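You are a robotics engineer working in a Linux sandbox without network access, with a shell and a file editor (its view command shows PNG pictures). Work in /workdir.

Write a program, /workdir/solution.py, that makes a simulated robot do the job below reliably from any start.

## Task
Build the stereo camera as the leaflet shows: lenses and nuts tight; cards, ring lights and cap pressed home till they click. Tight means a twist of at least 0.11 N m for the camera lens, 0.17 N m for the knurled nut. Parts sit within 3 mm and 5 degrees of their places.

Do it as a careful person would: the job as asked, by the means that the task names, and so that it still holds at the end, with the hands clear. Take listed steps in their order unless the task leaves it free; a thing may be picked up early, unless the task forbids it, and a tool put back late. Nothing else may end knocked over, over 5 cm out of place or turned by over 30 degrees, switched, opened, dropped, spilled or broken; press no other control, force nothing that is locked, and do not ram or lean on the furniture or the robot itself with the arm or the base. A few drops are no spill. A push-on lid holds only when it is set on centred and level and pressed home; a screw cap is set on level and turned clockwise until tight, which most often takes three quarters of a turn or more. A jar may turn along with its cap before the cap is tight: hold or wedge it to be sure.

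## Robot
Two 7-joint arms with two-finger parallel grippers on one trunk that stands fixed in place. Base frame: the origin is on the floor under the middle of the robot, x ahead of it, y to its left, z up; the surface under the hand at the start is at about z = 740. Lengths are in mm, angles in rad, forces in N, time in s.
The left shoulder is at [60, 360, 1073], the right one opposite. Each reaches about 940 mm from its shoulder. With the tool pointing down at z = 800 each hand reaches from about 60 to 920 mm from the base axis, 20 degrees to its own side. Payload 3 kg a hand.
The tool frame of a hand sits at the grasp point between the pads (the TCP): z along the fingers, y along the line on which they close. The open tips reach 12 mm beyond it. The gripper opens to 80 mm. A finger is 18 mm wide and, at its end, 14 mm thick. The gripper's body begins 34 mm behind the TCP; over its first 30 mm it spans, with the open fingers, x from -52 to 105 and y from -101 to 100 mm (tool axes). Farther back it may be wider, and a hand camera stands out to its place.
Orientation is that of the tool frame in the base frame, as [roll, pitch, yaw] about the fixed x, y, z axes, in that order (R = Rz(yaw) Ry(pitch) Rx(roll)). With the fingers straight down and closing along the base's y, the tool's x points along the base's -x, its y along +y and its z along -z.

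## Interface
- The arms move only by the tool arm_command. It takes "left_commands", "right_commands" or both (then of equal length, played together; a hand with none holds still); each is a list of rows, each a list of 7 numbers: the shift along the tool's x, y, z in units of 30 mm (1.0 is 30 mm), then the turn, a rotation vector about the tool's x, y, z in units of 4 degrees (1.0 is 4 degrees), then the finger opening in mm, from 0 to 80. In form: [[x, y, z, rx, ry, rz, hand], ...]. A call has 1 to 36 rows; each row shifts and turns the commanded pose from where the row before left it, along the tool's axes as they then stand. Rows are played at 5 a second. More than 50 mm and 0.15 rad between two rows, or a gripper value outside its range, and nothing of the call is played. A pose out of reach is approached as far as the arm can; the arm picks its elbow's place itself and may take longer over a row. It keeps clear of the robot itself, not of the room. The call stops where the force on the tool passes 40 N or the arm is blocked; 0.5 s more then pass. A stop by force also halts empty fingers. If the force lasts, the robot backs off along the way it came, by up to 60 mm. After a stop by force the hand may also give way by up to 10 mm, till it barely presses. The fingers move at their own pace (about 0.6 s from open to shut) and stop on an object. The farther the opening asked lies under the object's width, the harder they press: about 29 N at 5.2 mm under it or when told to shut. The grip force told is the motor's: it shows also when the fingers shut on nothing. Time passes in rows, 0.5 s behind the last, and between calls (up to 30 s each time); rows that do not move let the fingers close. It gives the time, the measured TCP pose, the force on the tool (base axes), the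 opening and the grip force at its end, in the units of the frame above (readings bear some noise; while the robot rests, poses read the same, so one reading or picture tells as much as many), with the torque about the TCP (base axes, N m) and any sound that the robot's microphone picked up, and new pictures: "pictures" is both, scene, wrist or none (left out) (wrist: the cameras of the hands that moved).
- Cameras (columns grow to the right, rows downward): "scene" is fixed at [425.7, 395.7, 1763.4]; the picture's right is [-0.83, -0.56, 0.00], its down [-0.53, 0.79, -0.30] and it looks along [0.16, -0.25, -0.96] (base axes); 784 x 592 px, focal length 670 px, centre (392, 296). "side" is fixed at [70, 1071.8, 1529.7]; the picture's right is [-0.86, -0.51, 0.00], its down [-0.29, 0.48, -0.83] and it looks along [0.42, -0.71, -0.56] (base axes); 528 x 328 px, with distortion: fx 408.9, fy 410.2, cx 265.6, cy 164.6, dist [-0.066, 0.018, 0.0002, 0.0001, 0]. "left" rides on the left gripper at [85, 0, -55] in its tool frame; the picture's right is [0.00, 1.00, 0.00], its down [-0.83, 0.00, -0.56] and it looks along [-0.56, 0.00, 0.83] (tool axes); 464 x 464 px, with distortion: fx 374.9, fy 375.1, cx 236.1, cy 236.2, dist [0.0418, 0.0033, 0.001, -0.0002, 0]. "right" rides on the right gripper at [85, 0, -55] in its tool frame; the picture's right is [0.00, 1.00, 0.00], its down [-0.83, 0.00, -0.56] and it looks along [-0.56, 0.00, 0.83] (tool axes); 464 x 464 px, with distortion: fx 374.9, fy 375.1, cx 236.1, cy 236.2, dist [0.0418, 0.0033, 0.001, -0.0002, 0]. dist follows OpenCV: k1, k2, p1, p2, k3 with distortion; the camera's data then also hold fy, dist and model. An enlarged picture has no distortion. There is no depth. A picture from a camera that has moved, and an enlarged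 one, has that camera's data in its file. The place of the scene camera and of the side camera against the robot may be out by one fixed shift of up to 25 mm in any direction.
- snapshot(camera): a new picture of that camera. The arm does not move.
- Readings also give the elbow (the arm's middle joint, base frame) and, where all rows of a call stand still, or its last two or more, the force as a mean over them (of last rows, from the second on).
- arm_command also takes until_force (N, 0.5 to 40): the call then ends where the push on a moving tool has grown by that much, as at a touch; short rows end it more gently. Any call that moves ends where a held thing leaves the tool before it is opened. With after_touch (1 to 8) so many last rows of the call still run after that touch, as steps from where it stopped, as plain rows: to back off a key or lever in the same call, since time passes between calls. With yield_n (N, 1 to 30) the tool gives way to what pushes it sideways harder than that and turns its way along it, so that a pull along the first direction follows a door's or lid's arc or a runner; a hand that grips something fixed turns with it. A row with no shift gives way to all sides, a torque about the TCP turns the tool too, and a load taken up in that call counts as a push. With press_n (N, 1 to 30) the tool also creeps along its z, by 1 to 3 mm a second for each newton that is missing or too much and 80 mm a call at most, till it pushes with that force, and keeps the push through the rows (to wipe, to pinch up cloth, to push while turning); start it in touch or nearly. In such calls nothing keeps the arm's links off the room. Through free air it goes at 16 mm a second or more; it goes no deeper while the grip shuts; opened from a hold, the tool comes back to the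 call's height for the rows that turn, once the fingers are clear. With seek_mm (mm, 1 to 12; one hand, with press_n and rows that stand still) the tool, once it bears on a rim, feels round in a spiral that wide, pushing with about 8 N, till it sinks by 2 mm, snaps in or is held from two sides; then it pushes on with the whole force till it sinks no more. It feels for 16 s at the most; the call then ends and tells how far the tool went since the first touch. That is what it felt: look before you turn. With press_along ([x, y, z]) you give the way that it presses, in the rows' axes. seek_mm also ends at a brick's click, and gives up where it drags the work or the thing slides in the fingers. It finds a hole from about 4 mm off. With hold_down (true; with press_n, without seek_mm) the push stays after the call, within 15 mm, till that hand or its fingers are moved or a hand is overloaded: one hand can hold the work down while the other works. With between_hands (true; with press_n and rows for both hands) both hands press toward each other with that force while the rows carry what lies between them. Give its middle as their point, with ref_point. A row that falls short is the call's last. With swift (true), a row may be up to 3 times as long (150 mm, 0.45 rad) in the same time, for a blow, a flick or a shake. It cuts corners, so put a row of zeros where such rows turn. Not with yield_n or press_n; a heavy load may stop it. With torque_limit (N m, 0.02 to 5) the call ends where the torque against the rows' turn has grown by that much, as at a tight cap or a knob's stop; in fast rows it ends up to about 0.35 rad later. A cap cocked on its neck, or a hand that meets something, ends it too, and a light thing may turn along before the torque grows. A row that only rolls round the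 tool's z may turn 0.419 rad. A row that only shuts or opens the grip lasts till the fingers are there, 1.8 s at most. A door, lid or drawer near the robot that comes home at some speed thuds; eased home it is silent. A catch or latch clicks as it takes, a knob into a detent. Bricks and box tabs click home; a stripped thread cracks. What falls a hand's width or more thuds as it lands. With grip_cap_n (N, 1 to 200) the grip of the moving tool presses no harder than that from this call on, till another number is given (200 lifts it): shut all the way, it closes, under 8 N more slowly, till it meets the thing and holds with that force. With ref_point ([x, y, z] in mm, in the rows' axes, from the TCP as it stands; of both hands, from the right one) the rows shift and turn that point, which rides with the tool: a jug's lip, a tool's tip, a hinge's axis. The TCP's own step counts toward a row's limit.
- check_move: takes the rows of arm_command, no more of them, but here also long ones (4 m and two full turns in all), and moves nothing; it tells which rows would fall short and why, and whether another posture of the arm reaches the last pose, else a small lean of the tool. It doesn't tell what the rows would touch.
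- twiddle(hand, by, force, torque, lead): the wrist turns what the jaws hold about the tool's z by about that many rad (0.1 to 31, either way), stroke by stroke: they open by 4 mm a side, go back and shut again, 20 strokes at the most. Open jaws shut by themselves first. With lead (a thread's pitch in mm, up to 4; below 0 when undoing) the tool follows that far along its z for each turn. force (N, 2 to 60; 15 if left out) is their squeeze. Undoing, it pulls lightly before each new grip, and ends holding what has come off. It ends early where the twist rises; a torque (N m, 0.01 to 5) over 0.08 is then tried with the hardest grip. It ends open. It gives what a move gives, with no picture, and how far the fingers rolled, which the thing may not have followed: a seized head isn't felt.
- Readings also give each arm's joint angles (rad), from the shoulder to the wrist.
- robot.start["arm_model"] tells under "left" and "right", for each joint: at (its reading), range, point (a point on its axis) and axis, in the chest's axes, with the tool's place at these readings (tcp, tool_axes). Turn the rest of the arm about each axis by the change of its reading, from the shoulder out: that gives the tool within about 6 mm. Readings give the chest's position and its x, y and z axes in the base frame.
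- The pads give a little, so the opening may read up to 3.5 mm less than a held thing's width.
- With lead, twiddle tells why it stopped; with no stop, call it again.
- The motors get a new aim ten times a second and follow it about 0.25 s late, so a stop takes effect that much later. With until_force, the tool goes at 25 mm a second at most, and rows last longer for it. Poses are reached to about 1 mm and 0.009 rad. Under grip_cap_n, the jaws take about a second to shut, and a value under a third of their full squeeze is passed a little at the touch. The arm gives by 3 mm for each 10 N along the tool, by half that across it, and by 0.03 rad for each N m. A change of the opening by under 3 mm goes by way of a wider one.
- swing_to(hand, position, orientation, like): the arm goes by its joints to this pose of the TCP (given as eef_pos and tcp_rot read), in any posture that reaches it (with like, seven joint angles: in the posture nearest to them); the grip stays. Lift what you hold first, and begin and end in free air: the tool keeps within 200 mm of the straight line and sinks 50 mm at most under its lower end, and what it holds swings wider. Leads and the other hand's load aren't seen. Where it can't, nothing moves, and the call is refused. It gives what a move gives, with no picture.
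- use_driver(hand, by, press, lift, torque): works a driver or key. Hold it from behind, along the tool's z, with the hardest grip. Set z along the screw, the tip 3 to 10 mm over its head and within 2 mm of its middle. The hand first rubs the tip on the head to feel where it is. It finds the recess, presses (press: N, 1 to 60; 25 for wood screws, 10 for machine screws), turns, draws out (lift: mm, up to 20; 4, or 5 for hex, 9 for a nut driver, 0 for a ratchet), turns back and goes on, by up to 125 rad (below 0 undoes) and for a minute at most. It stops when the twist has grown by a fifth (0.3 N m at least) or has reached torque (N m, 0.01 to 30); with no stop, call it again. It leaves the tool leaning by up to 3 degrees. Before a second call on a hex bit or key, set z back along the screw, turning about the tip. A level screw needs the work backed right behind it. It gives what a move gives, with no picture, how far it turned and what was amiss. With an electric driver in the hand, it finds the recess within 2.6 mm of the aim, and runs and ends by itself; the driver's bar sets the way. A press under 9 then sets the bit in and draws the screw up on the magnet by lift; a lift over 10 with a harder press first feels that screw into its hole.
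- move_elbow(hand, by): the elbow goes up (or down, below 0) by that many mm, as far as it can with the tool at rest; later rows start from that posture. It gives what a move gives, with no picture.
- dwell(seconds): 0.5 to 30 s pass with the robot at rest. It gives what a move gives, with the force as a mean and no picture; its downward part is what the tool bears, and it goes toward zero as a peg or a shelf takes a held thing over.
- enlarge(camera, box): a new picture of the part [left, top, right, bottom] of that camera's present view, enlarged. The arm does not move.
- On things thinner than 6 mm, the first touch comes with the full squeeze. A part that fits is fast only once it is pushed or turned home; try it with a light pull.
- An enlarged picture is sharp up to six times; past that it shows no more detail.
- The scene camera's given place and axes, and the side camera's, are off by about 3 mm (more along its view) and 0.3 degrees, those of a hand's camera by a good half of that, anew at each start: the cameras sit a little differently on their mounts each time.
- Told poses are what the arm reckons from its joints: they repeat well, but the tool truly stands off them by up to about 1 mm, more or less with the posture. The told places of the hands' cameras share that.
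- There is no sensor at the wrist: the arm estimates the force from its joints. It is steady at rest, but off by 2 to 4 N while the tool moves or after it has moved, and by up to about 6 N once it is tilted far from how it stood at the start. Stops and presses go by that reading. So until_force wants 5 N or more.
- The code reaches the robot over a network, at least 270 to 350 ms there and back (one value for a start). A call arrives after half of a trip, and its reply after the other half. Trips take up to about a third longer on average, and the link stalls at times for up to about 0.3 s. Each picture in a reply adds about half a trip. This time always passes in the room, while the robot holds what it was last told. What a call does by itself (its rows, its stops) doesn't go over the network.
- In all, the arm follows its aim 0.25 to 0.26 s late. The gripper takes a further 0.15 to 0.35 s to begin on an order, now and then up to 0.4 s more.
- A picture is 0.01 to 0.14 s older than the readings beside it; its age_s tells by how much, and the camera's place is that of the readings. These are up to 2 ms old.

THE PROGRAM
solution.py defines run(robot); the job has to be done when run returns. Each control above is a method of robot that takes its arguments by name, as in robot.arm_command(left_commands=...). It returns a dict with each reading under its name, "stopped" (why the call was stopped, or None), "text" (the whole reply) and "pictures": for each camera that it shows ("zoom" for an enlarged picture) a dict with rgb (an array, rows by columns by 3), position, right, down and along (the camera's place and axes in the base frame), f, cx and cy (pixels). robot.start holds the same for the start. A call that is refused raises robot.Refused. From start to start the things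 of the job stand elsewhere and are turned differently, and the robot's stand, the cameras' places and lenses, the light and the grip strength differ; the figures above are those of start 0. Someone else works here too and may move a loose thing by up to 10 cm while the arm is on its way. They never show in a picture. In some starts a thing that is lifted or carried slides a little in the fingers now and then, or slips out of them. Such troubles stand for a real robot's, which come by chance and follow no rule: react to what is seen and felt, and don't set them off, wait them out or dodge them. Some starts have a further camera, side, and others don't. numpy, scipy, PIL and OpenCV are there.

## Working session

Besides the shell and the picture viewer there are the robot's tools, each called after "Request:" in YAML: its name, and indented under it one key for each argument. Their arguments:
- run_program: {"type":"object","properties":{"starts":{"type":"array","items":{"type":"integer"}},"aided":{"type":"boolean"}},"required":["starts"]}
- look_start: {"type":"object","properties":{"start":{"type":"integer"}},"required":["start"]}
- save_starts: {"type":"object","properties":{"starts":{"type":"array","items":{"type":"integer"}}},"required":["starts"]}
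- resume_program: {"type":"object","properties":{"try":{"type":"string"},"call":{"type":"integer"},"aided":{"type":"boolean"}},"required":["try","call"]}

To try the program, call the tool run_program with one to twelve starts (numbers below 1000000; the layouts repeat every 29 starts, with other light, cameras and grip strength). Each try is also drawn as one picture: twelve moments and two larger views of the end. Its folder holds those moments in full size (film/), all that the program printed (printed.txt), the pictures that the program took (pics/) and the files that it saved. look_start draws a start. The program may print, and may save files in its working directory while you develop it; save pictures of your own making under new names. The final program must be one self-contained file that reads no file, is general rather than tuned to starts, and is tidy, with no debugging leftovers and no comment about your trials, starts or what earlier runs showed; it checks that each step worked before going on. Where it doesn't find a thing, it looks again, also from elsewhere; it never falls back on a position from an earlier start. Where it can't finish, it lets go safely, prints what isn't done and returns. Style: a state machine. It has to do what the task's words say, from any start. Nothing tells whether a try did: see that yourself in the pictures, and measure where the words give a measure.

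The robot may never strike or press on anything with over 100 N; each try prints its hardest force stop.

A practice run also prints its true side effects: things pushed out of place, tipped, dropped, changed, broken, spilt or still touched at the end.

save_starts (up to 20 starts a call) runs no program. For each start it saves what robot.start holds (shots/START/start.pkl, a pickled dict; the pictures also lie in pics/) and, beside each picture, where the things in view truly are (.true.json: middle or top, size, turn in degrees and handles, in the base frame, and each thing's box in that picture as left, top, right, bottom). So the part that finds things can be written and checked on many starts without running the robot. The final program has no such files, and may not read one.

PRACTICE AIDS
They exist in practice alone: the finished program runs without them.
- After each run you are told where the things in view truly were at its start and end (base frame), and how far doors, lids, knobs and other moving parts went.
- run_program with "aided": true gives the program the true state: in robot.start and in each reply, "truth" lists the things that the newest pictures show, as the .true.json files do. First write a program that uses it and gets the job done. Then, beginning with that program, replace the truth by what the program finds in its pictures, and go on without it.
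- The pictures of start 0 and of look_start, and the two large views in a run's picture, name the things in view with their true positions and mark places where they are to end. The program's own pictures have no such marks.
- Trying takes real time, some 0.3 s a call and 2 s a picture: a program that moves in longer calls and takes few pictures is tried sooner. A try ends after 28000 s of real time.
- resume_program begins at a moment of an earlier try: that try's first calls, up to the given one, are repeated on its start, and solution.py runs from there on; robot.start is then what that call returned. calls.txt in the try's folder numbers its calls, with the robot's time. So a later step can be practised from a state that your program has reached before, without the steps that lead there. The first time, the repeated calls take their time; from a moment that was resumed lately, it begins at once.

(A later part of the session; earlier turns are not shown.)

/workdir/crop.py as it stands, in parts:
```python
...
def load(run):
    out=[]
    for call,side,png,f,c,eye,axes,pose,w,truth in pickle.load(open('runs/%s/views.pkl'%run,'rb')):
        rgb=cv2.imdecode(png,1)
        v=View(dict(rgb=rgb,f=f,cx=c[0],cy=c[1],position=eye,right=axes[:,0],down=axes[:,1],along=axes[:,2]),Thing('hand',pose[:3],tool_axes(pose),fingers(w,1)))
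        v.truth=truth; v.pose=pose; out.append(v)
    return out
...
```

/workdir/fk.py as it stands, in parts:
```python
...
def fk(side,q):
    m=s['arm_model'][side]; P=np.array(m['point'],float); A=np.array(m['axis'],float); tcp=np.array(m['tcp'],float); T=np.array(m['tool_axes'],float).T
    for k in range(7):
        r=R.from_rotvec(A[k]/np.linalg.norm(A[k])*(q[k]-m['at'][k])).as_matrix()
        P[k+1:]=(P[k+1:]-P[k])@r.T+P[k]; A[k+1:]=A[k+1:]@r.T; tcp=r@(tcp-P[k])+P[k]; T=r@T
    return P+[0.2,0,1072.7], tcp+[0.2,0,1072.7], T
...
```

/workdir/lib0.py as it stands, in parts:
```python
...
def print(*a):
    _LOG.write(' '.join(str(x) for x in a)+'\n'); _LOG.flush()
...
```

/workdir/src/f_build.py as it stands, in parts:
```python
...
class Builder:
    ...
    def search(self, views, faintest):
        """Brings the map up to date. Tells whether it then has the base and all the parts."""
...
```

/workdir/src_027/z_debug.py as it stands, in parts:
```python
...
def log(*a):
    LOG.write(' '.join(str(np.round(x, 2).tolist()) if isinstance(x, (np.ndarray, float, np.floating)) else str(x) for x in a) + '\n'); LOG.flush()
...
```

```bash
cd /workdir && cat src/z_debug.py seg.sh brief.sh ed.py fk.py; cat exp_tight.py
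```

```text
# ===== development hooks =====
import pickle, time, traceback
LOG = open('log.txt', 'w')
CALLS = [0]
TRUTH = {}
NAME = {'camera base': 'base', 'camera cube': 'cube', 'pattern projector': 'projector', 'camera hood': 'hood', 'lens filter': 'filter', 'image card': 'green card', 'power card': 'blue card', 'camera lens': 'lens', 'knurled nut': 'nut', 'ring light': 'ring light', 'projector cap': 'cap'}
VIEWS = []
def log(*a):
    LOG.write(' '.join(str(np.round(x, 2).tolist()) if isinstance(x, (np.ndarray, float, np.floating)) else str(x) for x in a) + '\n'); LOG.flush()
class Spy:
    def __init__(s, r): s.r = r; s.start = r.start; s.Refused = r.Refused; s.last = r.start
    def __getattr__(s, name):
        def call(**k):
            out = getattr(s.r, name)(**k); CALLS[0] += 1
            if 't' in out: s.last = out
            if out.get('truth'): TRUTH['now'] = out['truth']
            if name == 'arm_command':
                h = 'left' if 'left_commands' in k else 'right'
                log('   .', CALLS[0], out['t'], h[0], len(k[h + '_commands']), {a[:5]: b for a, b in k.items() if 'comm' not in a and a not in ('swift', 'press_along')} or '', out[h + '_eef_pos'], 'F', out[h + '_wrist_force'], 'Tz', out[h + '_wrist_torque'][2], 'w', out[h + '_grip_width'], out[h + '_grip_force'], 'q', np.round(out[h + '_joint angles'], 1).tolist(),
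                    [l[:150].replace('the force on the tool changed by as much as was asked', 'force') for l in out['text'].split('\n') if l and not l.startswith(('left_', 'right_', 'chest', 't:', 'left joints', 'right joints'))] or '')
            if name == 'swing_to': log('   swing', CALLS[0], out['t'], k['hand'], out[k['hand'] + '_eef_pos'], out[k['hand'] + '_joint angles'], out['stopped'])
            if name == 'twiddle': log('   . twiddle', CALLS[0], out['t'], out['fingers rolled'], out['strokes'], out['stopped'], out[k['hand'] + '_eef_pos'])
            if name == 'check_move' and 'would fall short' in out['text']: log('   check', out['text'][:400])
            return out
        return call
def truth_near(thing):
    c = [t for t in TRUTH.get('now', []) if NAME.get(t['name']) == thing.kind]
    if not c: return ''
    t = min(c, key=lambda t: np.linalg.norm(np.array(t['centre']) - thing.middle))
    return 'truth %s yaw %s tilt %s foot %s' % (t['centre'], t['yaw'], t['tilt'], t['foot_top_z'][0])
_fit = fit
def fit(views, group, scene, ways, search=True, focus=None):
    p, a = group[0].position.copy(), group[0].axes.copy()
    r = _fit(views, group, scene, ways, search, focus)
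    import sys
    who = sys._getframe(1).f_code.co_name
    if who not in ('confirm', 'calibrate', 'settle'):
        g = group[0]
        log('      fit', who, g.kind, len(group), 'score %.2f n %d' % r, 'moved', g.position - p, Rotation.from_matrix(g.axes @ a.T).as_rotvec(degrees=True), 'at', g.position, round(g.yaw, 1), truth_near(g))
    return r
_identify, _likeliest = identify, likeliest_place
def identify(guess, *a):
    sure, t = _identify(guess, *a); log('   identify', t.kind, 'sure %.2f' % sure, t.middle, 'lean', round(t.lean), 'guess', guess.middle, truth_near(t)); return sure, t
def likeliest_place(kind, views, *a):
    merit, t = _likeliest(kind, views, *a); log('   likeliest', kind, len(views), 'merit %.2f' % merit, t.middle, truth_near(t)); return merit, t
_look = Arm.look
def look(s):
    v = _look(s); VIEWS.append((CALLS[0], s.side, v.rgb, v.focal, v.centre, v.eye.copy(), v.axes.copy(), s.measured, float(s.reading('grip_width')), TRUTH.get('now')))
    log('   look', len(VIEWS) - 1, s.measured)
    return v
Arm.look = look
def wrap_state(name):
    f = getattr(Builder, name)
    def g(s):
        log('==', name, s.robot.last['t'], len(s.mounted))
        t0 = time.process_time()
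        try: r = f(s)
        except Exception as e:
            if 'no way' in str(e): s.setbacks += 4
            log('!!', name, type(e).__name__, e, '' if isinstance(e, Setback) else traceback.format_exc()); raise
        if name == 'choose' and s.move and r.__name__ in ('sight', 'approach'):
            m = s.move; log('   plan', m.arm.side, m.part.kind, 'resume' if m.is_resumed else 'step' if m.is_step else 'tumble' if m.is_tumble else 'relocate', m.width, m.pick, '->', m.place, 'cost', m.cost, 'cpu', time.process_time() - t0)
        if name == 'survey': log('   found', [(t.kind[:5] + '?!!'[t.certainty] * (t.certainty != 1), *t.position[:2].round().astype(int).tolist(), round(t.yaw)) for t in s.scene if t not in s.mounted], 'missing', s.missing)
        if name == 'calibrate': log('   mounts', *[np.r_[a.mount[:3], np.degrees(a.mount[3:])] for a in s.arms])
        if s.stale: log('   STALE')
        return r
    g.__name__ = name
    setattr(Builder, name, g)
for n in STATES_TO_LOG: wrap_state(n)
def run(robot):
    b = Builder(Spy(robot))
    try: b.run()
    finally:
        log('end', b.robot.last['t'], len(b.mounted))
        pickle.dump([(v[0], v[1], cv2.imencode('.png', v[2])[1]) + v[3:] for v in VIEWS], open('views.pkl', 'wb'))
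#!/bin/bash
# seg.sh run from to [width] [q]
if [ -n "$5" ]; then Q='s/XXXX//'; else Q='s/ q \[[^]]*\]//'; fi
sed -n "$2,$3p" runs/$1/log.txt | grep -v "fit best_fit" | sed -E "$Q; s/; the commanded pose.*//; s/ \((left|right) hand\)//; s/, /,/g; s/^ +/ /" | cut -c1-${4:-200}
#!/bin/bash
# brief.sh run from_time to_time [width]
awk -v a=$2 -v b=$3 '/^== /{t=$3} t>=a && t<=b' runs/$1/log.txt | sed -E 's/ q \[[^]]*\]//; s/; the commanded pose.*//; s/ \((left|right) hand\)//; s/, /,/g; s/^ +/ /' | cut -c1-${4:-200}
def sub(f,a,b):
    f=f if '/' in f or f.endswith('.py') or f.endswith('.sh') else [p for p in __import__('glob').glob('/workdir/src/*.py') if f in p][0]
    s=open(f).read(); assert s.count(a)==1,(f,a,s.count(a)); open(f,'w').write(s.replace(a,b))
def between(f,a,b,new):
    f=[p for p in __import__('glob').glob('/workdir/src/*.py') if f in p][0]
    s=open(f).read(); i=s.index(a); j=s.index(b,i) if b else len(s); open(f,'w').write(s[:i]+new+s[j:])
import pickle, numpy as np
from scipy.spatial.transform import Rotation as R
s=pickle.load(open('shots/0/start.pkl','rb'))
def fk(side,q):
    m=s['arm_model'][side]; P=np.array(m['point'],float); A=np.array(m['axis'],float); tcp=np.array(m['tcp'],float); T=np.array(m['tool_axes'],float).T
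    for k in range(7):
        r=R.from_rotvec(A[k]/np.linalg.norm(A[k])*(q[k]-m['at'][k])).as_matrix()
        P[k+1:]=(P[k+1:]-P[k])@r.T+P[k]; A[k+1:]=A[k+1:]@r.T; tcp=r@(tcp-P[k])+P[k]; T=r@T
    return P+[0.2,0,1072.7], tcp+[0.2,0,1072.7], T
if __name__=='__main__':
    P,t,T=fk('left',[1.2,1.2,-0.8,1.7,-0.3,-0.3,-2.0]); print(P.round(),t.round(),T.round(2))

def run(robot):
    """development only: how tight the nuts get"""
    STEPS[:] = [s for s in STEPS if s[0] in ('hood', 'nut')]
    b = Builder(Spy(robot))
    def rel(arm):
        o = b.robot.snapshot(camera='scene'); T = o.get('truth') or []
        o = b.robot.enlarge(camera=arm.side, box=[0, 0, 464, 464]); T = (o.get('truth') or []) + T
        base = [t for t in T if t['name'] == 'camera base']; nuts = [t for t in T if t['name'] == 'knurled nut']
        n = min(nuts, key=lambda t: np.linalg.norm(np.array(t['centre'][:2]) - arm.pose[:2]))
        return 'rel %.0f z %s base %s' % (wrap(n['yaw'] - base[0]['yaw']), n['centre'][2], base[0]['yaw']) if base else 'no base'
    def stroke(s, cap, pace, limit, span, dz=0):
        move, arm = s.move, s.move.arm; place = at_height(move.place, move.place[2] + dz)
        arm.grip(move.width + LOOSE).to(place, STROKE).wait().play(swift=True)
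        arm.grip(0).wait().play(grip_cap_n=cap); g = float(arm.reading('grip_force'))
        hit = arm.to(screwed(place, span), (5, pace)).wait().play(torque_limit=limit)
        import re
        return (re.search(r'row (\d+)', arm.reply['stopped']).group(1) if hit else '-'), g
    def tighten(s):
        move, arm = s.move, s.move.arm; was = False; seq = ''
        for k in range(7):
            hit, g = stroke(s, 31, 1.5, 0.17, 21); seq += ' ' + hit; hit = hit != '-'
            arm.to(screwed(move.place, 36 if hit else 76), GUARDED).wait().play()
            if hit and was: break
            was = hit
        log('R normal', arm.side, 'g', g, seq, rel(arm))
        for cap, pace, dz in ((31, 1.5, 0), (31, 5, 0), (31, 5, -3), (200, 5, -3)):
            out = []
            for limit in (0.14, 0.17, 0.2, 0.23, 0.26, 0.3):
                hit, g = stroke(s, cap, pace, limit, 21 if pace < 2 else 35, dz); out.append(hit)
                if out[-2:] == ['-', '-']: break
            log('R cap', cap, 'pace', pace, 'dz', dz, 'g', g, ' '.join(out), rel(arm))
        s.fastened = True; s.open_hand()
        return s.inspect
    Builder.tighten = tighten
    try: b.run()
    finally: log('end', b.robot.last['t'], len(b.mounted))
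```

```bash
cd /workdir && ./seg.sh 029_start177 40 150 220; echo ......; ./seg.sh 029_start177 1270 1300 260 q
```

```text
 . 32 51.1 l 4 {'until': 10} [842.6,153.0,832.1] F [-1.1,0.6,0.7] Tz 0.06 w 34.6 0.2 
 . 33 52.8 l 2 {'grip_': 200} [842.6,153.2,832.3] F [-1.2,0.7,1.4] Tz 0.15 w 21.8 26.8 
== carry 52.8 0
 . 34 55.8 l 11  [723.4,111.7,924.0] F [0.7,0.0,-2.6] Tz 0.06 w 21.8 26.9 
 look 13 [723.4,111.7,924.0,-34.59,-10.08,-0.02]
== set_down 55.8 0
 . 36 58.0 l 2  [724.4,111.7,903.2] F [-1.0,-0.4,-1.3] Tz -0.05 w 21.8 27.0 
 . 37 61.6 l 13 {'until': 9} [724.3,112.1,846.1] F [-0.4,0.1,0.9] Tz 0.17 w 21.6 27.0 ["stopped in row 13: force
 . 38 63.2 l 10 {'until': 6} [723.5,112.2,846.1] F [0.6,0.3,-0.7] Tz 0.03 w 21.6 26.9 ["stopped in row 4: force
 . 39 66.0 l 11 {'until': 12} [724.1,112.1,839.5] F [0.2,0.7,0.3] Tz -0.05 w 21.8 26.7 ["stopped in row 9: force
== put_down 66.0 0
 . 40 68.4 l 7  [723.6,112.5,862.8] F [-0.3,0.0,0.0] Tz -0.12 w 29.8 0.1 
== choose 68.4 0
 plan left hood step 53.8 [724.94,113.23,805.0,-94.9,0.0,0.0] -> [590.05,196.9,817.0,-95.54,0.0,0.0] cost 0.21 cpu 0.11
== sight 68.4 0
 . 41 70.3 l 5  [589.8,197.4,899.6] F [1.0,-0.1,0.8] Tz -0.09 w 29.8 0.0 
 look 14 [589.8,197.4,899.6,-95.32,0.0,-0.32]
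 fit locate_assembly base 1 score 0.90 n 543 moved [0.0,0.13,0.35] [0.0,0.0,-0.0] at [590.16,196.99,740.35] -95.6 truth [591.0,198.0,752.0] yaw -96.0 tilt 0 foot 740.0
 STALE
== approach 70.3 0
 . 43 72.8 l 4  [724.0,113.9,894.3] F [-0.5,-0.4,-0.9] Tz -0.08 w 66.9 0.0 
 look 15 [724.0,113.9,894.3,-95.09,0.0,-0.38]
 fit approach hood 1 score 0.50 n 227 moved [-1.64,-0.9,0.0] [0.0,0.0,-0.27] at [723.3,112.33,740.0] 84.8 truth [733.0,114.0,788.0] yaw 85.0 tilt 16 foot 740.0
 STALE
== choose 72.8 0
 STALE
== survey 72.8 0
 . 45 76.0 l 8  [621.4,480.6,1148.9] F [2.0,-0.9,-0.5] Tz 0.02 w 66.9 0.1 
 look 16 [621.4,480.6,1148.9,-0.17,20.28,-0.09]
 . 47 78.3 l 5  [740.7,300.2,1099.0] F [0.4,-0.5,0.5] Tz -0.02 w 66.9 0.2 
 look 17 [740.7,300.2,1099.0,0.09,0.69,-0.09]
 . 49 80.4 l 4  [620.0,180.7,1150.2] F [0.4,0.4,0.8] Tz -0.11 w 66.9 0.1 
 look 18 [620.0,180.7,1150.2,0.1,20.11,-0.03]
 . 51 83.5 l 8  [420.4,570.8,1039.2] F [0.7,0.5,-0.3] Tz 0.08 w 66.9 0.0 
 . 52 85.6 r 6  [619.9,-340.2,1150.7] F [1.3,0.6,0.3] Tz -0.13 w 80.0 0.0 
 look 19 [619.9,-340.2,1150.7,-0.24,20.0,0.09]
 . 54 88.1 r 5  [739.9,-160.9,1101.1] F [-0.5,0.3,-0.2] Tz -0.06 w 80.0 0.0 
 look 20 [739.9,-160.9,1101.1,-0.32,0.0,0.09]
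 . 56 90.1 r 3  [620.6,-100.2,1151.8] F [0.6,0.3,-0.1] Tz -0.08 w 80.0 0.1 
 look 21 [620.6,-100.2,1151.8,-0.06,19.6,0.09]
 found [('base',590,197,-96),('nut',683,356,0),('nut',616,564,0),('hood?',725,113,85),('leafl',927,120,6)] missing []
== calibrate 90.1 0
 mounts [-0.32,0.46,-0.07,-0.04,-0.03,-0.01] [1.29,-1.27,0.29,-0.08,-0.03,-0.05]
== choose 90.1 0
== examine 90.1 0
 . 58 94.2 r 9  [418.2,-569.6,1038.4] F [0.7,0.7,0.2] Tz -0.1 w 80.0 0.1 
 . 59 97.2 l 10  [674.7,54.4,1044.3] F [-0.8,-0.2,0.2] Tz 0.14 w 66.9 0.0 
 look 22 [674.7,54.4,1044.3,49.71,0.29,-0.09]
 . 61 100.3 l 9  [693.1,184.8,1043.6] F [0.0,-0.4,-0.4] Tz 0.0 w 66.9 0.0 
 look 23 [693.1,184.8,1043.6,-65.41,0.11,-0.21]
 . 63 103.5 l 9  [800.7,113.6,1043.7] F [0.2,0.9,-0.2] Tz -0.03 w 66.9 0.1 
 look 24 [800.7,113.6,1043.7,-180.52,-0.17,-0.02]
 identify hood sure 0.62 [731.91,112.58,788.71] lean 16 guess [724.94,113.23,782.0] truth [733.0,114.0,788.0] yaw 85.0 tilt 16 foot 740.0
== choose 103.5 0
 plan left hood tumble 53.8 [724.16,120.82,817.73,84.71,12.0,-16.29] -> [724.16,120.82,812.23,84.71,12.06,0.0] cost 5.44 cpu 0.39
== approach 103.5 0
 . 65 112.2 l 18  [724.3,121.4,908.1] F [0.8,-0.6,0.1] Tz 0.07 w 66.9 0.1 
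 look 25 [724.3,121.4,908.1,84.89,12.41,-16.11]
 fit approach hood 1 score 0.69 n 268 moved [0.31,-0.47,0.0] [-0.0,-0.0,-0.04] at [743.95,111.07,748.39] 84.7 truth [733.0,114.0,788.0] yaw 85.0 tilt 16 foot 740.0
== grasp 112.2 0
 . 68 114.7 l 4  [723.1,122.2,854.8] F [-0.3,0.5,-0.9] Tz 0.12 w 66.9 0.1 
 . 69 117.3 l 9 {'until': 10} [724.7,120.4,817.8] F [-0.9,0.0,0.1] Tz -0.1 w 66.9 0.0 
 . 70 119.1 l 2 {'grip_': 200} [724.7,120.6,817.9] F [-0.8,-0.5,0.3] Tz 0.05 w 53.9 27.3 
== carry 119.1 0
 . 71 122.0 l 10  [724.6,121.0,836.4] F [-1.1,-0.4,-0.7] Tz 0.11 w 53.9 27.4 
== set_down 122.0 0
 . 72 123.2 l 2  [724.7,120.9,836.4] F [-0.8,0.4,-0.6] Tz 0.12 w 53.9 27.3 
 . 73 125.0 l 4 {'until': 9} [725.9,120.6,827.0] F [-0.1,0.7,0.1] Tz 0.03 w 53.9 27.0 ["stopped in row 4: force
 . 74 126.5 l 10 {'until': 6} [725.2,120.8,827.3] F [-1.3,0.0,1.1] Tz -0.06 w 53.9 26.5 ["stopped in row 4: force
 . 75 128.5 l 11 {'until': 12} [725.0,120.8,827.2] F [0.3,-1.1,0.5] Tz -0.17 w 53.9 27.9 ["stopped in row 6: force
!! set_down Setback the hood does not go in 
== recover 128.5 0
 STALE
== carry 128.5 0
 . 76 130.6 l 6  [724.7,120.5,841.1] F [-1.3,-0.9,-0.7] Tz 0.04 w 53.9 26.8 
 STALE
== set_down 130.6 0
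 . 77 131.8 l 2  [724.5,120.5,840.7] F [-0.1,0.4,-1.3] Tz 0.02 w 53.9 26.5 
 . 78 133.4 l 4 {'until': 9} [725.1,120.1,823.7] F [0.9,-1.0,-1.6] Tz 0.26 w 53.9 26.8 
 . 79 135.7 l 7 {'until': 6} [724.4,120.7,818.1] F [0.6,-0.6,1.3] Tz 0.14 w 53.9 26.7 ["stopped in row 7: force
 STALE
== put_down 135.7 0
 . 80 138.8 l 9  [723.7,121.0,873.0] F [-1.2,-0.4,1.1] Tz 0.05 w 61.9 0.2 
 STALE
== choose 138.8 0
 STALE
== survey 138.8 0
 . 81 141.0 l 7  [617.9,480.0,1149.8] F [0.4,-0.1,-0.6] Tz 0.09 w 61.9 0.1 
 look 26 [617.9,480.0,1149.8,0.37,19.82,0.19]
 . 83 143.5 l 5  [739.8,299.8,1099.7] F [-0.6,1.5,0.8] Tz 0.11 w 61.9 0.1 
 look 27 [739.8,299.8,1099.7,0.32,0.17,0.09]
 . 85 145.6 l 4  [619.9,179.6,1149.8] F [0.1,-0.2,-0.4] Tz 0.05 w 61.9 0.0 
 look 28 [619.9,179.6,1149.8,0.22,19.6,-0.03]
 . 87 148.7 l 8  [418.6,568.7,1039.7] F [0.8,-0.6,-0.8] Tz -0.05 w 61.9 0.0 
 . 88 150.8 r 6  [620.6,-339.4,1150.1] F [0.3,0.9,1.3] Tz 0.08 w 80.0 0.0 
 look 29 [620.6,-339.4,1150.1,-0.08,20.11,-0.02]
 . 90 153.2 r 5  [740.2,-160.7,1100.7] F [1.5,0.2,-1.2] Tz -0.07 w 80.0 0.0 
 look 30 [740.2,-160.7,1100.7,-0.21,-0.11,-0.09]
 . 92 155.3 r 3  [620.5,-100.8,1150.8] F [-0.5,0.2,0.4] Tz 0.02 w 80.0 0.1 
 look 31 [620.5,-100.8,1150.8,-0.02,19.71,-0.19]
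 found [('base',590,197,-96),('nut',683,356,0),('nut',616,564,0),('hood?',744,111,85),('leafl',927,120,6)] missing []
== calibrate 155.3 0
 mounts [-0.32,0.46,-0.07,-0.04,-0.03,-0.01] [1.29,-1.27,0.29,-0.08,-0.03,-0.05]
== choose 155.3 0
== examine 155.3 0
......
== choose 1597.4 2
== examine 1597.4 2
 . 825 1601.9 r 9  [418.9,-570.4,1040.3] F [0.8,0.9,-0.2] Tz -0.09 w 77.9 0.0 q [0.8,-1.1,-1.2,2.5,-0.9,1.4,0.2] 
 . 826 1604.2 l 7  [695.0,340.1,843.4] F [-0.6,-0.5,-0.5] Tz -0.02 w 19.0 0.2 q [0.6,0.7,-0.6,1.9,0.5,0.8,0.9] 
 look 211 [695.0,340.1,843.4,68.1,0.11,0.21]
 . 828 1607.3 l 9  [695.6,340.3,844.0] F [0.0,-2.1,1.4] Tz -0.01 w 19.0 0.0 q [0.2,0.6,-0.2,1.9,0.2,0.7,-0.9] 
 look 212 [695.6,340.3,844.0,-46.9,0.23,0.21]
 . 830 1610.4 l 9  [695.2,340.6,843.7] F [-0.2,-0.8,-0.5] Tz 0.05 w 19.0 0.1 q [-0.1,0.6,0.2,1.9,-0.1,0.7,-2.7] 
 look 213 [695.2,340.6,843.7,-161.84,0.17,-0.09]
 identify nut sure 0.70 [695.98,340.85,748.1] lean 180 guess [695.95,340.63,748.0] truth [697.0,342.0,748.0] yaw -103.0 tilt 180 foot 740.0
== choose 1610.4 2
 plan left nut tumble 24.2 [698.04,344.27,756.05,58.89,51.0,-0.0] -> [756.0,312.0,758.39,28.89,-30.0,0.0] cost 47.97 cpu 0.68
== approach 1610.4 2
 . 832 1617.3 l 18  [697.9,344.3,846.2] F [0.5,-0.5,-0.8] Tz -0.15 w 37.0 0.0 q [0.0,1.0,-0.3,1.2,0.9,1.7,0.6] 
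 look 214 [697.9,344.3,846.2,58.66,51.11,-0.06]
 fit approach nut 1 score 0.69 n 68 moved [-0.15,0.02,0.0] [0.0,0.0,0.0] at [695.82,340.86,756.1] 88.9 truth [697.0,342.0,748.0] yaw -103.0 tilt 180 foot 740.0
== grasp 1617.3 2
 . 836 1620.1 l 4  [697.4,343.4,776.0] F [-0.4,-1.5,-0.3] Tz 0.02 w 37.0 0.1 q [0.0,1.1,-0.3,1.2,0.9,1.6,0.5] 
 . 837 1622.1 l 6 {'until': 10} [697.6,344.3,756.1] F [-0.8,-0.2,0.1] Tz 0.17 w 37.0 0.1 q [0.0,1.2,-0.3,1.1,0.9,1.6,0.5] 
 . 838 1623.7 l 2 {'grip_': 200} [697.6,344.2,756.1] F [-0.2,-0.2,-0.2] Tz -0.02 w 23.8 15.9 q [0.0,1.2,-0.3,1.1,0.9,1.6,0.5] 
== carry 1623.7 2
 . 839 1628.5 l 20  [755.0,312.0,851.0] F [0.1,-1.3,1.0] Tz 0.18 w 23.8 16.4 q [0.8,0.8,-0.7,1.9,0.4,0.2,0.5] 
== set_down 1628.5 2
 . 840 1630.2 l 4  [756.1,311.8,783.0] F [1.2,-1.0,-0.3] Tz 0.01 w 23.8 15.9 q [0.7,0.9,-0.6,1.8,0.4,0.1,0.5] 
 . 841 1631.8 l 4 {'until': 9} [756.3,312.1,765.6] F [-0.5,-1.4,0.4] Tz 0.16 w 23.8 16.1 q [0.7,1.0,-0.5,1.8,0.4,0.1,0.5] ['the left forearm leant on something,up to 7 N']
 . 842 1633.9 l 7 {'until': 6} [760.0,309.5,765.2] F [-0.6,-0.2,-0.6] Tz 0.09 w 23.8 15.7 q [0.7,1.0,-0.5,1.8,0.4,0.1,0.5] ['the left forearm leant on something,up to 45 N','hardest press of base,trunk or arm so far: 44 N','stops so far: 1','stopped in row 7: 
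!! set_down Setback the left arm was stopped in row 7: the arm was blocked (forearm on something outside) 
== recover 1633.9 2
== carry 1633.9 2
 . 843 1636.5 l 9  [755.5,312.6,850.4] F [-0.8,-0.4,-0.4] Tz 0.01 w 23.8 16.2 q [0.8,0.8,-0.7,1.9,0.4,0.2,0.5] ['the left forearm leant on something,up to 7 N','hardest press of base,trunk or arm so far: 44 N','stops so far: 1']
== set_down 1636.5 2
```

```bash
cd /workdir && ./seg.sh 029_start191 255 320 230
```

```text
 look 32 [619.7,-100.6,1152.1,0.12,20.0,0.25]
 found [('base',603,-1,-97),('nut',610,421,0),('leafl',950,-69,13)] missing []
== calibrate 421.6 2
 mounts [0.04,0.42,2.6,-0.02,-0.03,-0.02] [0.23,-0.04,1.73,-0.14,-0.0,-0.01]
== choose 421.6 2
 plan left nut relocate 24.2 [609.93,420.54,754.5,-40.0,0.0,0.0] -> [700.0,-80.0,754.5,-170.0,0.0,0.0] cost 18.04 cpu 0.64
== approach 421.6 2
 . 190 427.0 r 9  [420.0,-570.4,1038.2] F [-0.4,0.8,-0.7] Tz 0.07 w 61.8 0.0 
 . 191 429.1 l 5  [609.5,421.1,843.9] F [1.4,-0.9,0.0] Tz 0.04 w 37.1 0.0 
 look 33 [609.5,421.1,843.9,-39.51,0.11,0.03]
 fit approach nut 1 score 0.70 n 73 moved [1.17,0.72,0.0] [0.0,0.0,0.0] at [611.1,421.26,740.0] 0.0 truth [611.0,423.0,748.0] yaw 15.0 tilt 0 foot 740.0
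== grasp 429.1 2
 . 194 431.6 l 4  [610.8,421.8,776.2] F [0.4,-0.7,0.4] Tz 0.01 w 37.1 0.0 
 . 195 433.4 l 6 {'until': 10} [611.5,421.5,767.4] F [1.3,-0.3,0.6] Tz -0.03 w 37.1 0.0 ["stopped in row 5: force
!! grasp Setback the fingers did not get hold of the nut 
== recover 433.4 2
 . 196 436.3 l 8  [610.4,421.7,843.7] F [1.0,0.9,-0.1] Tz -0.09 w 44.9 0.0 
 . 197 438.0 r 3  [420.4,-570.4,1038.4] F [0.4,1.4,0.4] Tz -0.04 w 69.9 0.0 
== survey 438.0 2
 . 198 440.6 l 9  [619.2,478.8,1150.3] F [1.5,-1.1,-1.3] Tz -0.27 w 44.9 0.1 
 look 34 [619.2,478.8,1150.3,-0.2,19.88,0.46]
 . 200 443.2 l 5  [738.5,298.3,1098.8] F [1.3,-0.3,0.5] Tz -0.09 w 44.9 0.0 
 look 35 [738.5,298.3,1098.8,-0.09,0.0,0.32]
 . 202 445.5 l 4  [618.4,179.8,1149.2] F [0.9,0.2,0.7] Tz -0.18 w 44.9 0.0 
 look 36 [618.4,179.8,1149.2,-0.22,19.82,0.36]
 . 204 448.7 l 8  [421.0,571.3,1039.7] F [1.0,-1.2,-0.2] Tz -0.04 w 44.9 0.0 
 . 205 450.8 r 6  [619.8,-338.6,1149.3] F [-0.2,1.9,-1.3] Tz 0.09 w 69.9 0.0 
 look 37 [619.8,-338.6,1149.3,0.02,20.11,-0.3]
 . 207 453.2 r 5  [739.5,-160.1,1100.3] F [0.8,1.0,-1.0] Tz -0.02 w 69.9 0.0 
 look 38 [739.5,-160.1,1100.3,-0.21,0.17,0.03]
 . 209 455.4 r 3  [620.1,-101.0,1150.2] F [0.7,1.6,-0.5] Tz 0.06 w 69.9 0.1 
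 look 39 [620.1,-101.0,1150.2,0.1,20.0,-0.03]
 found [('base',603,-1,-97),('nut?',611,421,0),('leafl',950,-69,13)] missing []
== calibrate 455.4 2
 mounts [0.04,0.42,2.6,-0.02,-0.03,-0.02] [0.23,-0.04,1.73,-0.14,-0.0,-0.01]
== choose 455.4 2
== examine 455.4 2
 . 211 460.8 r 9  [420.3,-569.7,1040.2] F [0.5,1.6,-0.5] Tz -0.03 w 69.9 0.0 
 . 212 463.3 l 8  [611.7,421.3,843.4] F [0.5,0.8,0.4] Tz -0.12 w 44.9 0.1 
 look 40 [611.7,421.3,843.4,101.16,-0.23,0.09]
 . 214 466.6 l 9  [611.6,422.1,843.8] F [1.7,0.4,-0.3] Tz -0.1 w 44.9 0.1 
 look 41 [611.6,422.1,843.8,-13.9,0.23,0.32]
 . 216 469.8 l 9  [611.5,421.7,844.0] F [0.6,-1.1,-0.4] Tz -0.05 w 44.9 0.1 
 look 42 [611.5,421.7,844.0,-129.01,0.29,-0.03]
 identify nut sure 0.58 [610.97,421.52,753.04] lean 180 guess [611.1,421.26,748.0] truth [611.0,423.0,748.0] yaw 15.0 tilt 0 foot 740.0
== choose 469.8 2
 plan left nut tumble 24.2 [612.92,418.15,756.05,-59.95,51.0,-0.0] -> [612.92,418.15,757.62,-59.95,-30.0,0.0] cost 42.85 cpu 0.53
== approach 469.8 2
 . 218 475.3 l 9  [612.7,418.0,846.9] F [2.4,-2.0,0.1] Tz -0.22 w 37.1 0.1 
 look 43 [612.7,418.0,846.9,-60.24,51.22,0.45]
 fit approach nut 1 score 0.59 n 68 moved [0.21,0.12,0.0] [0.0,0.0,0.0] at [611.18,421.64,761.04] -150.0 truth [611.0,423.0,748.0] yaw 15.0 tilt 0 foot 740.0
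== grasp 475.3 2
 . 222 478.4 l 4  [613.2,419.3,791.8] F [2.7,-2.8,1.3] Tz -0.01 w 37.1 0.0 ['stops so far: 1,the hardest at 40 N','stopped in row 4: the force on the tool passed its limit at 40 N (the readings are from after the stop)
!! grasp Setback the left arm was stopped in row 4: the force on the tool passed its limit at 40 N (the readings are from after the stop) 
== recover 478.4 2
 . 223 481.1 l 6  [613.5,419.6,846.0] F [1.9,-3.1,0.5] Tz -0.16 w 44.9 0.1 ['stops so far: 1,the hardest at 40 N']
 . 224 483.8 r 3  [419.6,-569.8,1040.1] F [-0.2,0.6,-0.5] Tz -0.02 w 78.0 0.0 ['stops so far: 1,the hardest at 40 N']
== survey 483.8 2
 . 225 485.8 l 6  [620.2,479.3,1149.9] F [0.8,-1.3,-1.2] Tz -0.15 w 44.9 0.0 ['stops so far: 1,the hardest at 40 N']
 look 44 [620.2,479.3,1149.9,0.48,20.11,0.35]
 . 227 488.4 l 5  [741.3,299.5,1099.2] F [0.3,-0.7,-0.8] Tz -0.29 w 44.9 0.1 ['stops so far: 1,the hardest at 40 N']
 look 45 [741.3,299.5,1099.2,0.32,0.11,0.26]
```

```bash
cd /workdir && export OMP_NUM_THREADS=1 && python -c "
from fk import *
P,t,T=fk('left',[0.7,1.0,-0.5,1.8,0.4,0.1,0.5]); print(P.round(),t.round(),T.round(2))
"; grep -n "forearm" runs/029_start177/log.txt | grep -E "^[0-9]+:!!" ; ls runs/029_start177; grep -n "blocked" runs/02[5-8]_*/log.txt | grep '!!' | cut -c1-200; python - <<'E'
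import pickle
V=pickle.load(open('/workdir/runs/029_start177/views.pkl','rb'))
seen={}
for v in V[200:216]:
    for t in v[-1] or []: seen[(t['name'],tuple(int(x/20) for x in t['centre']))]=(t['name'],t['centre'],t['tilt'])
for s in seen.values(): print(s)
E
```

```text
[[  60.  360. 1073.]
 [  60.  360. 1073.]
 [ 264.  189. 1243.]
 [ 319.  194. 1183.]
 [ 578.  222.  889.]
 [ 578.  222.  889.]
 [ 703.  231.  829.]] [745. 251. 740.] [[-0.81 -0.4   0.42]
 [-0.35  0.91  0.2 ]
 [-0.46  0.01 -0.89]]
1296:!! set_down Setback the left arm was stopped in row 7 (left hand): the arm was blocked (forearm on something outside) 
1304:!! set_down Setback the left arm was stopped in row 7 (left hand): the arm was blocked (forearm on something outside) 
1312:!! set_down Setback the left arm was stopped in row 7 (left hand): the arm was blocked (forearm on something outside) 
1375:!! set_down Setback the left arm was stopped in row 7 (left hand): the arm was blocked (forearm on something outside) 
1383:!! set_down Setback the left arm was stopped in row 7 (left hand): the arm was blocked (forearm on something outside) 
1391:!! set_down Setback the left arm was stopped in row 6 (left hand): the arm was blocked (forearm on something outside) 
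calls.txt
film
film.png
log.txt
pics
printed.txt
solution.py
runs/026_start8/log.txt:226:!! set_down Setback the left arm was stopped in row 6 (left hand): the arm was blocked (forearm on something outside) Traceback (most recent call last):
  File "<stdin>", line 2, in <module>
FileNotFoundError: [Errno 2] No such file or directory: '/workdir/runs/029_start177/views.pkl'
```

```bash
cd /workdir && grep -h "swing" runs/02[4-8]_*/log.txt | cut -c1-140 | awk '{print $4,$8,$9,$10,$11,$12,$13,$14}' | sort | uniq -c | sort -rn | head -30; python - <<'E'
import glob,re,collections
C=collections.Counter()
for f in glob.glob('/workdir/runs/028_*/log.txt'):
    for l in open(f):
        m=re.match(r'\s+\. \d+ [\d.]+ (\w) \d+ .*?\[(4[12]\d\.\d), (-?5[67]\d\.\d), (10[34]\d\.\d)\].* q \[([^\]]*)\]',l)
        if m:
            q=eval(m.group(5)); C[(m.group(1),round(q[2]*5)/5)]+=1
for k in sorted(C): print(k,C[k])
E
```

```text
      1 right [0.173, -0.459, -0.672, 2.527, -0.335, 1.007, -0.26]
      1 right [0.171, -0.459, -0.668, 2.527, -0.333, 1.007, -0.262]
      1 right [0.096, -0.436, -0.599, 2.529, -0.29, 0.998, -0.295]
      1 right [0.042, -0.419, -0.55, 2.527, -0.255, 0.993, -0.328]
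      1 right [0.038, -0.421, -0.546, 2.529, -0.257, 0.993, -0.33]
      1 right [-0.23, -0.372, -0.288, 2.532, -0.131, 0.97, -0.426]
      1 right [-0.218, -0.374, -0.298, 2.532, -0.133, 0.974, -0.421]
      1 right [-0.216, -0.374, -0.302, 2.532, -0.134, 0.977, -0.421]
      1 right [-0.206, -0.377, -0.311, 2.534, -0.14, 0.974, -0.421]
      1 right [-0.199, -0.377, -0.318, 2.532, -0.138, 0.976, -0.422]
      1 right [-0.194, -0.379, -0.325, 2.536, -0.14, 0.97, -0.417]
      1 right [-0.192, -0.379, -0.325, 2.532, -0.145, 0.976, -0.412]
      1 right [-0.187, -0.382, -0.332, 2.536, -0.143, 0.972, -0.414]
      1 right [-0.187, -0.38, -0.33, 2.536, -0.147, 0.972, -0.412]
      1 right [-0.187, -0.377, -0.33, 2.532, -0.145, 0.974, -0.417]
      1 right [-0.187, -0.377, -0.328, 2.534, -0.147, 0.972, -0.408]
      1 right [-0.183, -0.38, -0.335, 2.536, -0.147, 0.969, -0.412]
      1 right [-0.183, -0.379, -0.332, 2.534, -0.148, 0.97, -0.414]
      1 right [-0.18, -0.382, -0.337, 2.536, -0.15, 0.969, -0.414]
      1 right [-0.019, -0.407, -0.49, 2.529, -0.229, 0.99, -0.351]
      1 right [-0.016, -0.403, -0.492, 2.527, -0.229, 0.991, -0.344]
      1 right [-0.014, -0.407, -0.496, 2.529, -0.227, 0.99, -0.353]
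      1 right [-0.014, -0.407, -0.494, 2.529, -0.227, 0.99, -0.349]
      1 right [-0.007, -0.408, -0.503, 2.529, -0.227, 0.99, -0.351]
      1 right [-0.005, -0.408, -0.506, 2.529, -0.227, 0.988, -0.351]
      1 left [0.18, -0.459, -0.679, 2.522, -0.332, 1.016, -0.262]
      1 left [0.175, -0.461, -0.674, 2.525, -0.328, 1.011, -0.271]
      1 left [0.089, -0.435, -0.595, 2.529, -0.284, 0.995, -0.304]
      1 left [0.04, -0.421, -0.546, 2.531, -0.257, 0.99, -0.319]
      1 left [0.037, -0.419, -0.545, 2.531, -0.257, 0.99, -0.326]
('l', -0.8) 3
('l', -0.6) 4
('l', -0.4) 29
('l', -0.2) 10
('l', 0.0) 35
('l', 0.2) 13
('l', 0.4) 16
('l', 0.6) 1
('l', 0.8) 2
('l', 2.0) 16
('r', -2.4) 2
('r', -1.2) 27
('r', -1.0) 1
('r', -0.8) 23
('r', -0.6) 9
('r', -0.4) 33
('r', -0.2) 7
('r', 0.0) 14
('r', 0.2) 2
('r', 0.4) 4
('r', 0.8) 1
('r', 2.0) 15
```

```bash
cd /workdir && ./seg.sh 028_start180 480 545 200; echo ....; ./seg.sh 028_start187 510 600 200
```

```text
 . 224 698.5 l 22  [549.8,327.5,863.5] F [0.1,-1.3,-0.7] Tz 0.09 w 24.4 15.9 
 look 45 [549.8,327.5,863.5,-49.85,-25.61,-0.29]
 fit locate_assembly base 10 score 0.81 n 384 moved [0.25,-0.33,-0.73] [0.0,0.0,-0.02] at [558.5,183.57,739.27] 92.7 truth [556.0,185.0,752.0] yaw 92.0 tilt 0 foot 740.0
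== set_down 698.5 9
 . 226 701.9 l 4  [550.7,325.8,804.7] F [-2.0,-1.7,0.2] Tz 0.25 w 24.4 15.7 
 . 227 703.5 l 1  [550.7,325.9,804.7] F [-1.5,-1.0,-0.6] Tz 0.24 w 24.4 26.0 
 . 228 705.2 l 4 {'until': 9} [551.0,325.5,786.6] F [-1.4,0.1,-0.7] Tz 0.17 w 24.4 26.1 
 . 229 707.4 l 8 {'until': 6} [551.0,325.3,780.0] F [-0.4,-0.7,0.1] Tz 0.13 w 24.1 26.0 ["stopped in row 6: force
 . 230 709.1 l 5 {'until': 12} [550.9,325.3,780.0] F [0.3,-0.2,0.7] Tz 0.02 w 24.1 25.7 ["stopped in row 4: force
 . 231 716.7 l 33 {'press': 3} [550.6,325.6,779.9] F [-0.5,1.2,2.7] Tz 0.04 w 24.1 25.7 
!! set_down Setback the nut does not go in 
== recover 716.7 9
== carry 716.7 9
 . 232 719.8 l 11  [549.2,327.0,858.5] F [0.4,-0.9,-0.4] Tz 0.21 w 24.1 25.5 
 look 46 [549.2,327.0,858.5,-49.47,-26.01,-0.34]
 fit locate_assembly base 10 score 0.80 n 382 moved [0.29,-0.34,-0.8] [0.0,0.0,-0.02] at [558.46,183.99,739.2] 92.8 truth [555.0,186.0,752.0] yaw 92.0 tilt 0 foot 740.0
== set_down 719.8 9
 . 234 723.5 l 4  [551.2,325.3,803.8] F [-1.8,-0.5,-0.5] Tz 0.25 w 24.1 25.6 
 . 235 724.6 l 1  [551.1,325.3,803.8] F [-0.9,-0.3,-1.3] Tz 0.14 w 24.1 25.8 
 . 236 726.3 l 4 {'until': 9} [551.0,325.3,785.8] F [-0.5,0.9,-1.1] Tz 0.23 w 24.1 26.0 
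 . 237 728.3 l 8 {'until': 6} [550.8,326.0,780.3] F [0.8,0.7,-2.0] Tz 0.08 w 23.8 26.0 ["stopped in row 5: force
 . 238 730.2 l 5 {'until': 12} [550.8,326.1,780.2] F [-0.4,-1.0,-0.9] Tz 0.08 w 23.8 25.6 ["stopped in row 5: force
 . 239 737.7 l 33 {'press': 3} [550.7,325.9,780.2] F [-1.3,-0.2,3.5] Tz -0.04 w 23.8 25.7 
!! set_down Setback the nut does not go in 
== recover 737.7 9
== carry 737.7 9
 . 240 740.6 l 10  [549.0,327.2,858.4] F [-0.6,0.8,-0.9] Tz 0.15 w 23.8 25.4 
 look 47 [549.0,327.2,858.4,-49.62,-26.01,0.18]
 fit locate_assembly base 10 score 0.75 n 381 moved [0.24,-0.29,-0.58] [0.0,0.0,-0.08] at [558.77,184.42,739.42] 92.8 truth [556.0,186.0,752.0] yaw 92.0 tilt 0 foot 740.0
== set_down 740.6 9
 . 242 744.2 l 4  [551.2,326.6,804.2] F [-1.6,-0.2,0.2] Tz 0.23 w 23.8 25.5 
 . 243 745.5 l 1  [551.1,326.6,804.3] F [-2.3,-0.5,-0.4] Tz 0.24 w 23.8 25.5 
 . 244 747.1 l 4 {'until': 9} [551.6,325.7,786.3] F [-1.2,-0.6,-1.2] Tz 0.17 w 23.8 25.5 
 . 245 749.3 l 8 {'until': 6} [551.1,326.2,780.3] F [0.7,-0.2,0.2] Tz 0.1 w 23.8 25.5 ["stopped in row 6: force
....
 fit locate_assembly base 10 score 0.63 n 408 moved [-0.3,0.22,-0.63] [0.0,0.0,-0.01] at [586.91,39.67,739.37] -73.9 truth [587.0,38.0,752.0] yaw -74.0 tilt 0 foot 740.0
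 STALE
== set_down 713.8 9
 . 253 717.0 r 4  [627.6,-95.8,805.4] F [1.3,-0.9,0.6] Tz 0.05 w 24.4 10.4 
 . 254 718.2 r 1  [627.5,-96.1,805.4] F [1.1,-2.0,0.3] Tz 0.0 w 24.2 24.5 
 . 255 719.8 r 4 {'until': 9} [626.7,-96.5,787.3] F [1.7,0.0,-0.6] Tz 0.16 w 24.2 24.9 
 . 256 722.1 r 8 {'until': 6} [625.5,-95.3,781.7] F [0.6,-1.0,0.1] Tz 0.07 w 24.2 25.1 ["stopped in row 7: force
 . 257 723.8 r 5 {'until': 12} [625.6,-95.3,781.7] F [0.7,-1.1,0.5] Tz -0.01 w 24.2 25.1 ["stopped in row 4: force
 . 258 731.2 r 33 {'press': 3} [625.9,-96.0,780.5] F [0.7,-2.5,3.6] Tz 0.0 w 23.8 24.1 
!! set_down Setback the nut does not go in 
== recover 731.2 9
 . 259 732.9 l 3  [419.4,569.9,1040.5] F [0.8,1.2,-0.3] Tz 0.07 w 48.0 0.1 
 STALE
== carry 732.9 9
 . 260 735.3 r 8  [625.4,-95.8,862.0] F [1.2,-1.6,-0.4] Tz 0.04 w 23.8 24.2 
 look 54 [625.4,-95.8,862.0,144.15,-26.13,-0.08]
 fit locate_assembly base 10 score 0.62 n 392 moved [-0.35,0.27,-0.71] [0.0,0.0,-0.0] at [585.82,40.8,739.29] -74.1 truth [586.0,39.0,752.0] yaw -74.0 tilt 0 foot 740.0
 STALE
== set_down 735.3 9
 . 262 738.7 r 4  [623.8,-93.6,805.1] F [0.9,-1.0,1.3] Tz 0.04 w 23.8 24.4 
 . 263 739.7 r 1  [623.6,-94.1,805.0] F [0.5,0.0,0.3] Tz 0.05 w 23.8 24.6 
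 . 264 741.3 r 4 {'until': 9} [623.6,-94.1,786.6] F [1.1,-1.1,0.2] Tz 0.16 w 23.8 24.5 
 . 265 743.6 r 8 {'until': 6} [624.5,-94.8,781.1] F [0.5,-1.2,1.0] Tz 0.15 w 23.8 23.7 ["stopped in row 7: force
 . 266 745.3 r 5 {'until': 12} [624.5,-94.8,781.0] F [0.7,-1.8,1.0] Tz 0.14 w 23.8 24.2 ["stopped in row 4: force
 . 267 752.7 r 33 {'press': 3} [624.7,-94.9,780.9] F [-0.3,-1.7,3.2] Tz 0.08 w 23.8 23.9 
!! set_down Setback the nut does not go in 
== recover 752.7 9
 . 268 754.4 l 3  [419.3,569.9,1040.5] F [0.7,2.3,-0.3] Tz 0.0 w 56.1 0.1 
 STALE
== carry 754.4 9
 . 269 756.8 r 8  [626.2,-96.7,862.3] F [0.5,-1.0,0.4] Tz -0.09 w 23.8 24.0 
 look 55 [626.2,-96.7,862.3,144.46,-26.01,0.08]
 fit locate_assembly base 10 score 0.61 n 398 moved [-0.3,0.25,-0.65] [0.0,0.0,-0.01] at [584.54,42.1,739.35] -74.4 truth [584.0,40.0,752.0] yaw -74.0 tilt 0 foot 740.0
 STALE
== set_down 756.8 9
 . 271 760.2 r 4  [621.8,-92.6,805.3] F [1.8,-1.3,-1.4] Tz 0.03 w 23.8 24.5 
 . 272 761.2 r 1  [621.8,-92.9,805.3] F [1.0,-1.4,-0.7] Tz 0.0 w 23.8 24.4 
 . 273 762.9 r 4 {'until': 9} [622.6,-93.6,786.6] F [0.9,-1.6,0.4] Tz 0.04 w 23.8 24.0 
 . 274 764.9 r 8 {'until': 6} [622.6,-93.2,782.9] F [1.0,-1.6,1.4] Tz 0.04 w 23.8 24.2 ["stopped in row 6: force
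 . 275 766.6 r 5 {'until': 12} [622.2,-92.9,782.9] F [0.4,-1.9,0.4] Tz -0.07 w 23.8 24.1 ["stopped in row 4: force
 . 276 774.0 r 33 {'press': 3} [621.8,-93.7,781.1] F [-1.0,-3.9,2.6] Tz -0.08 w 23.8 24.1 
!! set_down Setback the nut does not go in 
== recover 774.0 9
 . 277 775.7 l 3  [419.2,569.9,1040.5] F [0.5,1.6,-0.9] Tz 0.0 w 64.0 0.1 
 STALE
== carry 775.7 9
 . 278 783.1 r 33  [574.8,243.3,849.7] F [0.3,0.6,-0.9] Tz 0.17 w 23.5 23.1 
 look 56 [574.8,243.3,849.7,-33.8,-26.3,0.18]
 STALE
```

```bash
cd /workdir && cat > t17.py <<'E'
import glob,re,sys
import numpy as np
rows=[]
for f in sorted(sum([glob.glob(f'/workdir/runs/{r}_*/log.txt') for r in sys.argv[2:]],[])):
    L=open(f).read().split('\n'); kind=None; pick=None
    for i,l in enumerate(L):
        if l.startswith('   plan'): kind=l.split()[2] if ' step ' in l else None
        if "'grip_': 200" in l: pick=eval(re.search(r'\} (\[[^\]]*\])',l).group(1))[2]
        if l.startswith('== set_down') and kind==sys.argv[1]:
            zs=[]; j=i+1
            while not L[j].startswith(('==','!!')):
                m=re.search(r"\{'(until|press)': (\d+)[^}]*\} (\[[^\]]*\])",L[j])
                if m: zs.append((m.group(1)[0]+m.group(2),eval(m.group(3))[2]))
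                j+=1
            res=L[j][:14]
            k=j+1; st=None
            if 'fasten' in res:
                while 'press' not in L[k]: k+=1
                st=eval(re.search(r"\} (\[[^\]]*\])",L[k]).group(1))[2]
            dep={'nut':8,'lens':9}[kind]
            if zs: print(f.split('/')[-2],i,'pick',pick,'goal %.1f'%(zs[0][1]-dep),' '.join('%s:%.1f'%(a,z-zs[0][1]+dep) for a,z in zs[1:]),'abs %.1f'%zs[-1][1],res[:9],st)
E
python t17.py nut 028 027 026 | cut -c1-130
```

```text
028_start174 472 pick 756.6 goal 779.4 u6:0.2 abs 779.6 == fasten 779.0
028_start174 538 pick 758.0 goal 781.1 u6:-0.2 abs 780.9 == fasten 780.7
028_start175 396 pick 757.8 goal 780.1 u6:0.2 abs 780.3 == fasten 780.1
028_start175 484 pick 757.4 goal 780.7 u6:-0.4 abs 780.3 == fasten 780.0
028_start176 403 pick 756.3 goal 779.2 u6:0.1 abs 779.3 == fasten 779.1
028_start176 493 pick 758.3 goal 780.6 u6:0.9 abs 781.5 == fasten 781.0
028_start177 533 pick 756.8 goal 779.9 u6:-0.1 abs 779.8 == fasten 779.5
028_start177 675 pick 757.4 goal 780.7 u6:-0.7 abs 780.0 == fasten 779.8
028_start178 397 pick 757.1 goal 778.9 u6:2.8 u12:0.7 abs 779.6 == fasten 779.5
028_start178 487 pick 757.4 goal 780.2 u6:-0.4 abs 779.8 == fasten 779.9
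028_start180 427 pick 756.2 goal 778.9 u6:0.2 abs 779.1 == fasten 778.9
028_start180 490 pick 757.3 goal 778.6 u6:1.4 u12:1.4 p3:1.3 abs 779.9 !! set_do None
028_start180 515 pick 757.3 goal 777.8 u6:2.5 u12:2.4 p3:2.4 abs 780.2 !! set_do None
028_start180 540 pick 757.3 goal 778.3 u6:2.0 abs 780.3 == fasten 780.0
028_start184 640 pick 757.1 goal 779.0 u6:0.9 abs 779.9 == fasten 779.6
028_start184 708 pick 757.7 goal 780.2 u6:0.4 abs 780.6 == fasten 780.4
028_start185 450 pick 757.1 goal 779.8 u6:0.2 abs 780.0 == fasten 779.7
028_start185 525 pick 757.7 goal 780.5 u6:0.2 abs 780.7 == fasten 780.4
028_start186 400 pick 756.6 goal 778.5 u6:0.9 abs 779.4 == fasten 779.3
028_start186 466 pick 756.6 goal 778.7 u6:2.4 u12:0.8 abs 779.5 == fasten 779.4
028_start187 403 pick 757.1 goal 779.4 u6:0.6 abs 780.0 == fasten 779.6
028_start187 519 pick 757.0 goal 779.3 u6:2.4 u12:2.4 p3:1.2 abs 780.5 !! set_do None
028_start187 547 pick 757.0 goal 778.6 u6:2.5 u12:2.4 p3:2.3 abs 780.9 !! set_do None
028_start187 575 pick 757.0 goal 778.6 u6:4.3 u12:4.3 p3:2.5 abs 781.1 !! set_do None
028_start187 600 pick 757.0 goal 759.8 u6:2.6 abs 762.4 == put_do None
028_start187 653 pick 758.3 goal 780.3 u6:0.5 abs 780.8 == fasten 780.6
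028_start191 437 pick 757.0 goal 780.2 u6:0.3 abs 780.5 == fasten 780.4
028_start191 525 pick 756.6 goal 778.9 u6:0.6 abs 779.5 == fasten 779.4
028_start192 400 pick 757.4 goal 780.0 u6:0.1 abs 780.1 == fasten 779.7
028_start192 621 pick 757.6 goal 781.4 u6:-0.9 abs 780.5 == fasten 780.3
```

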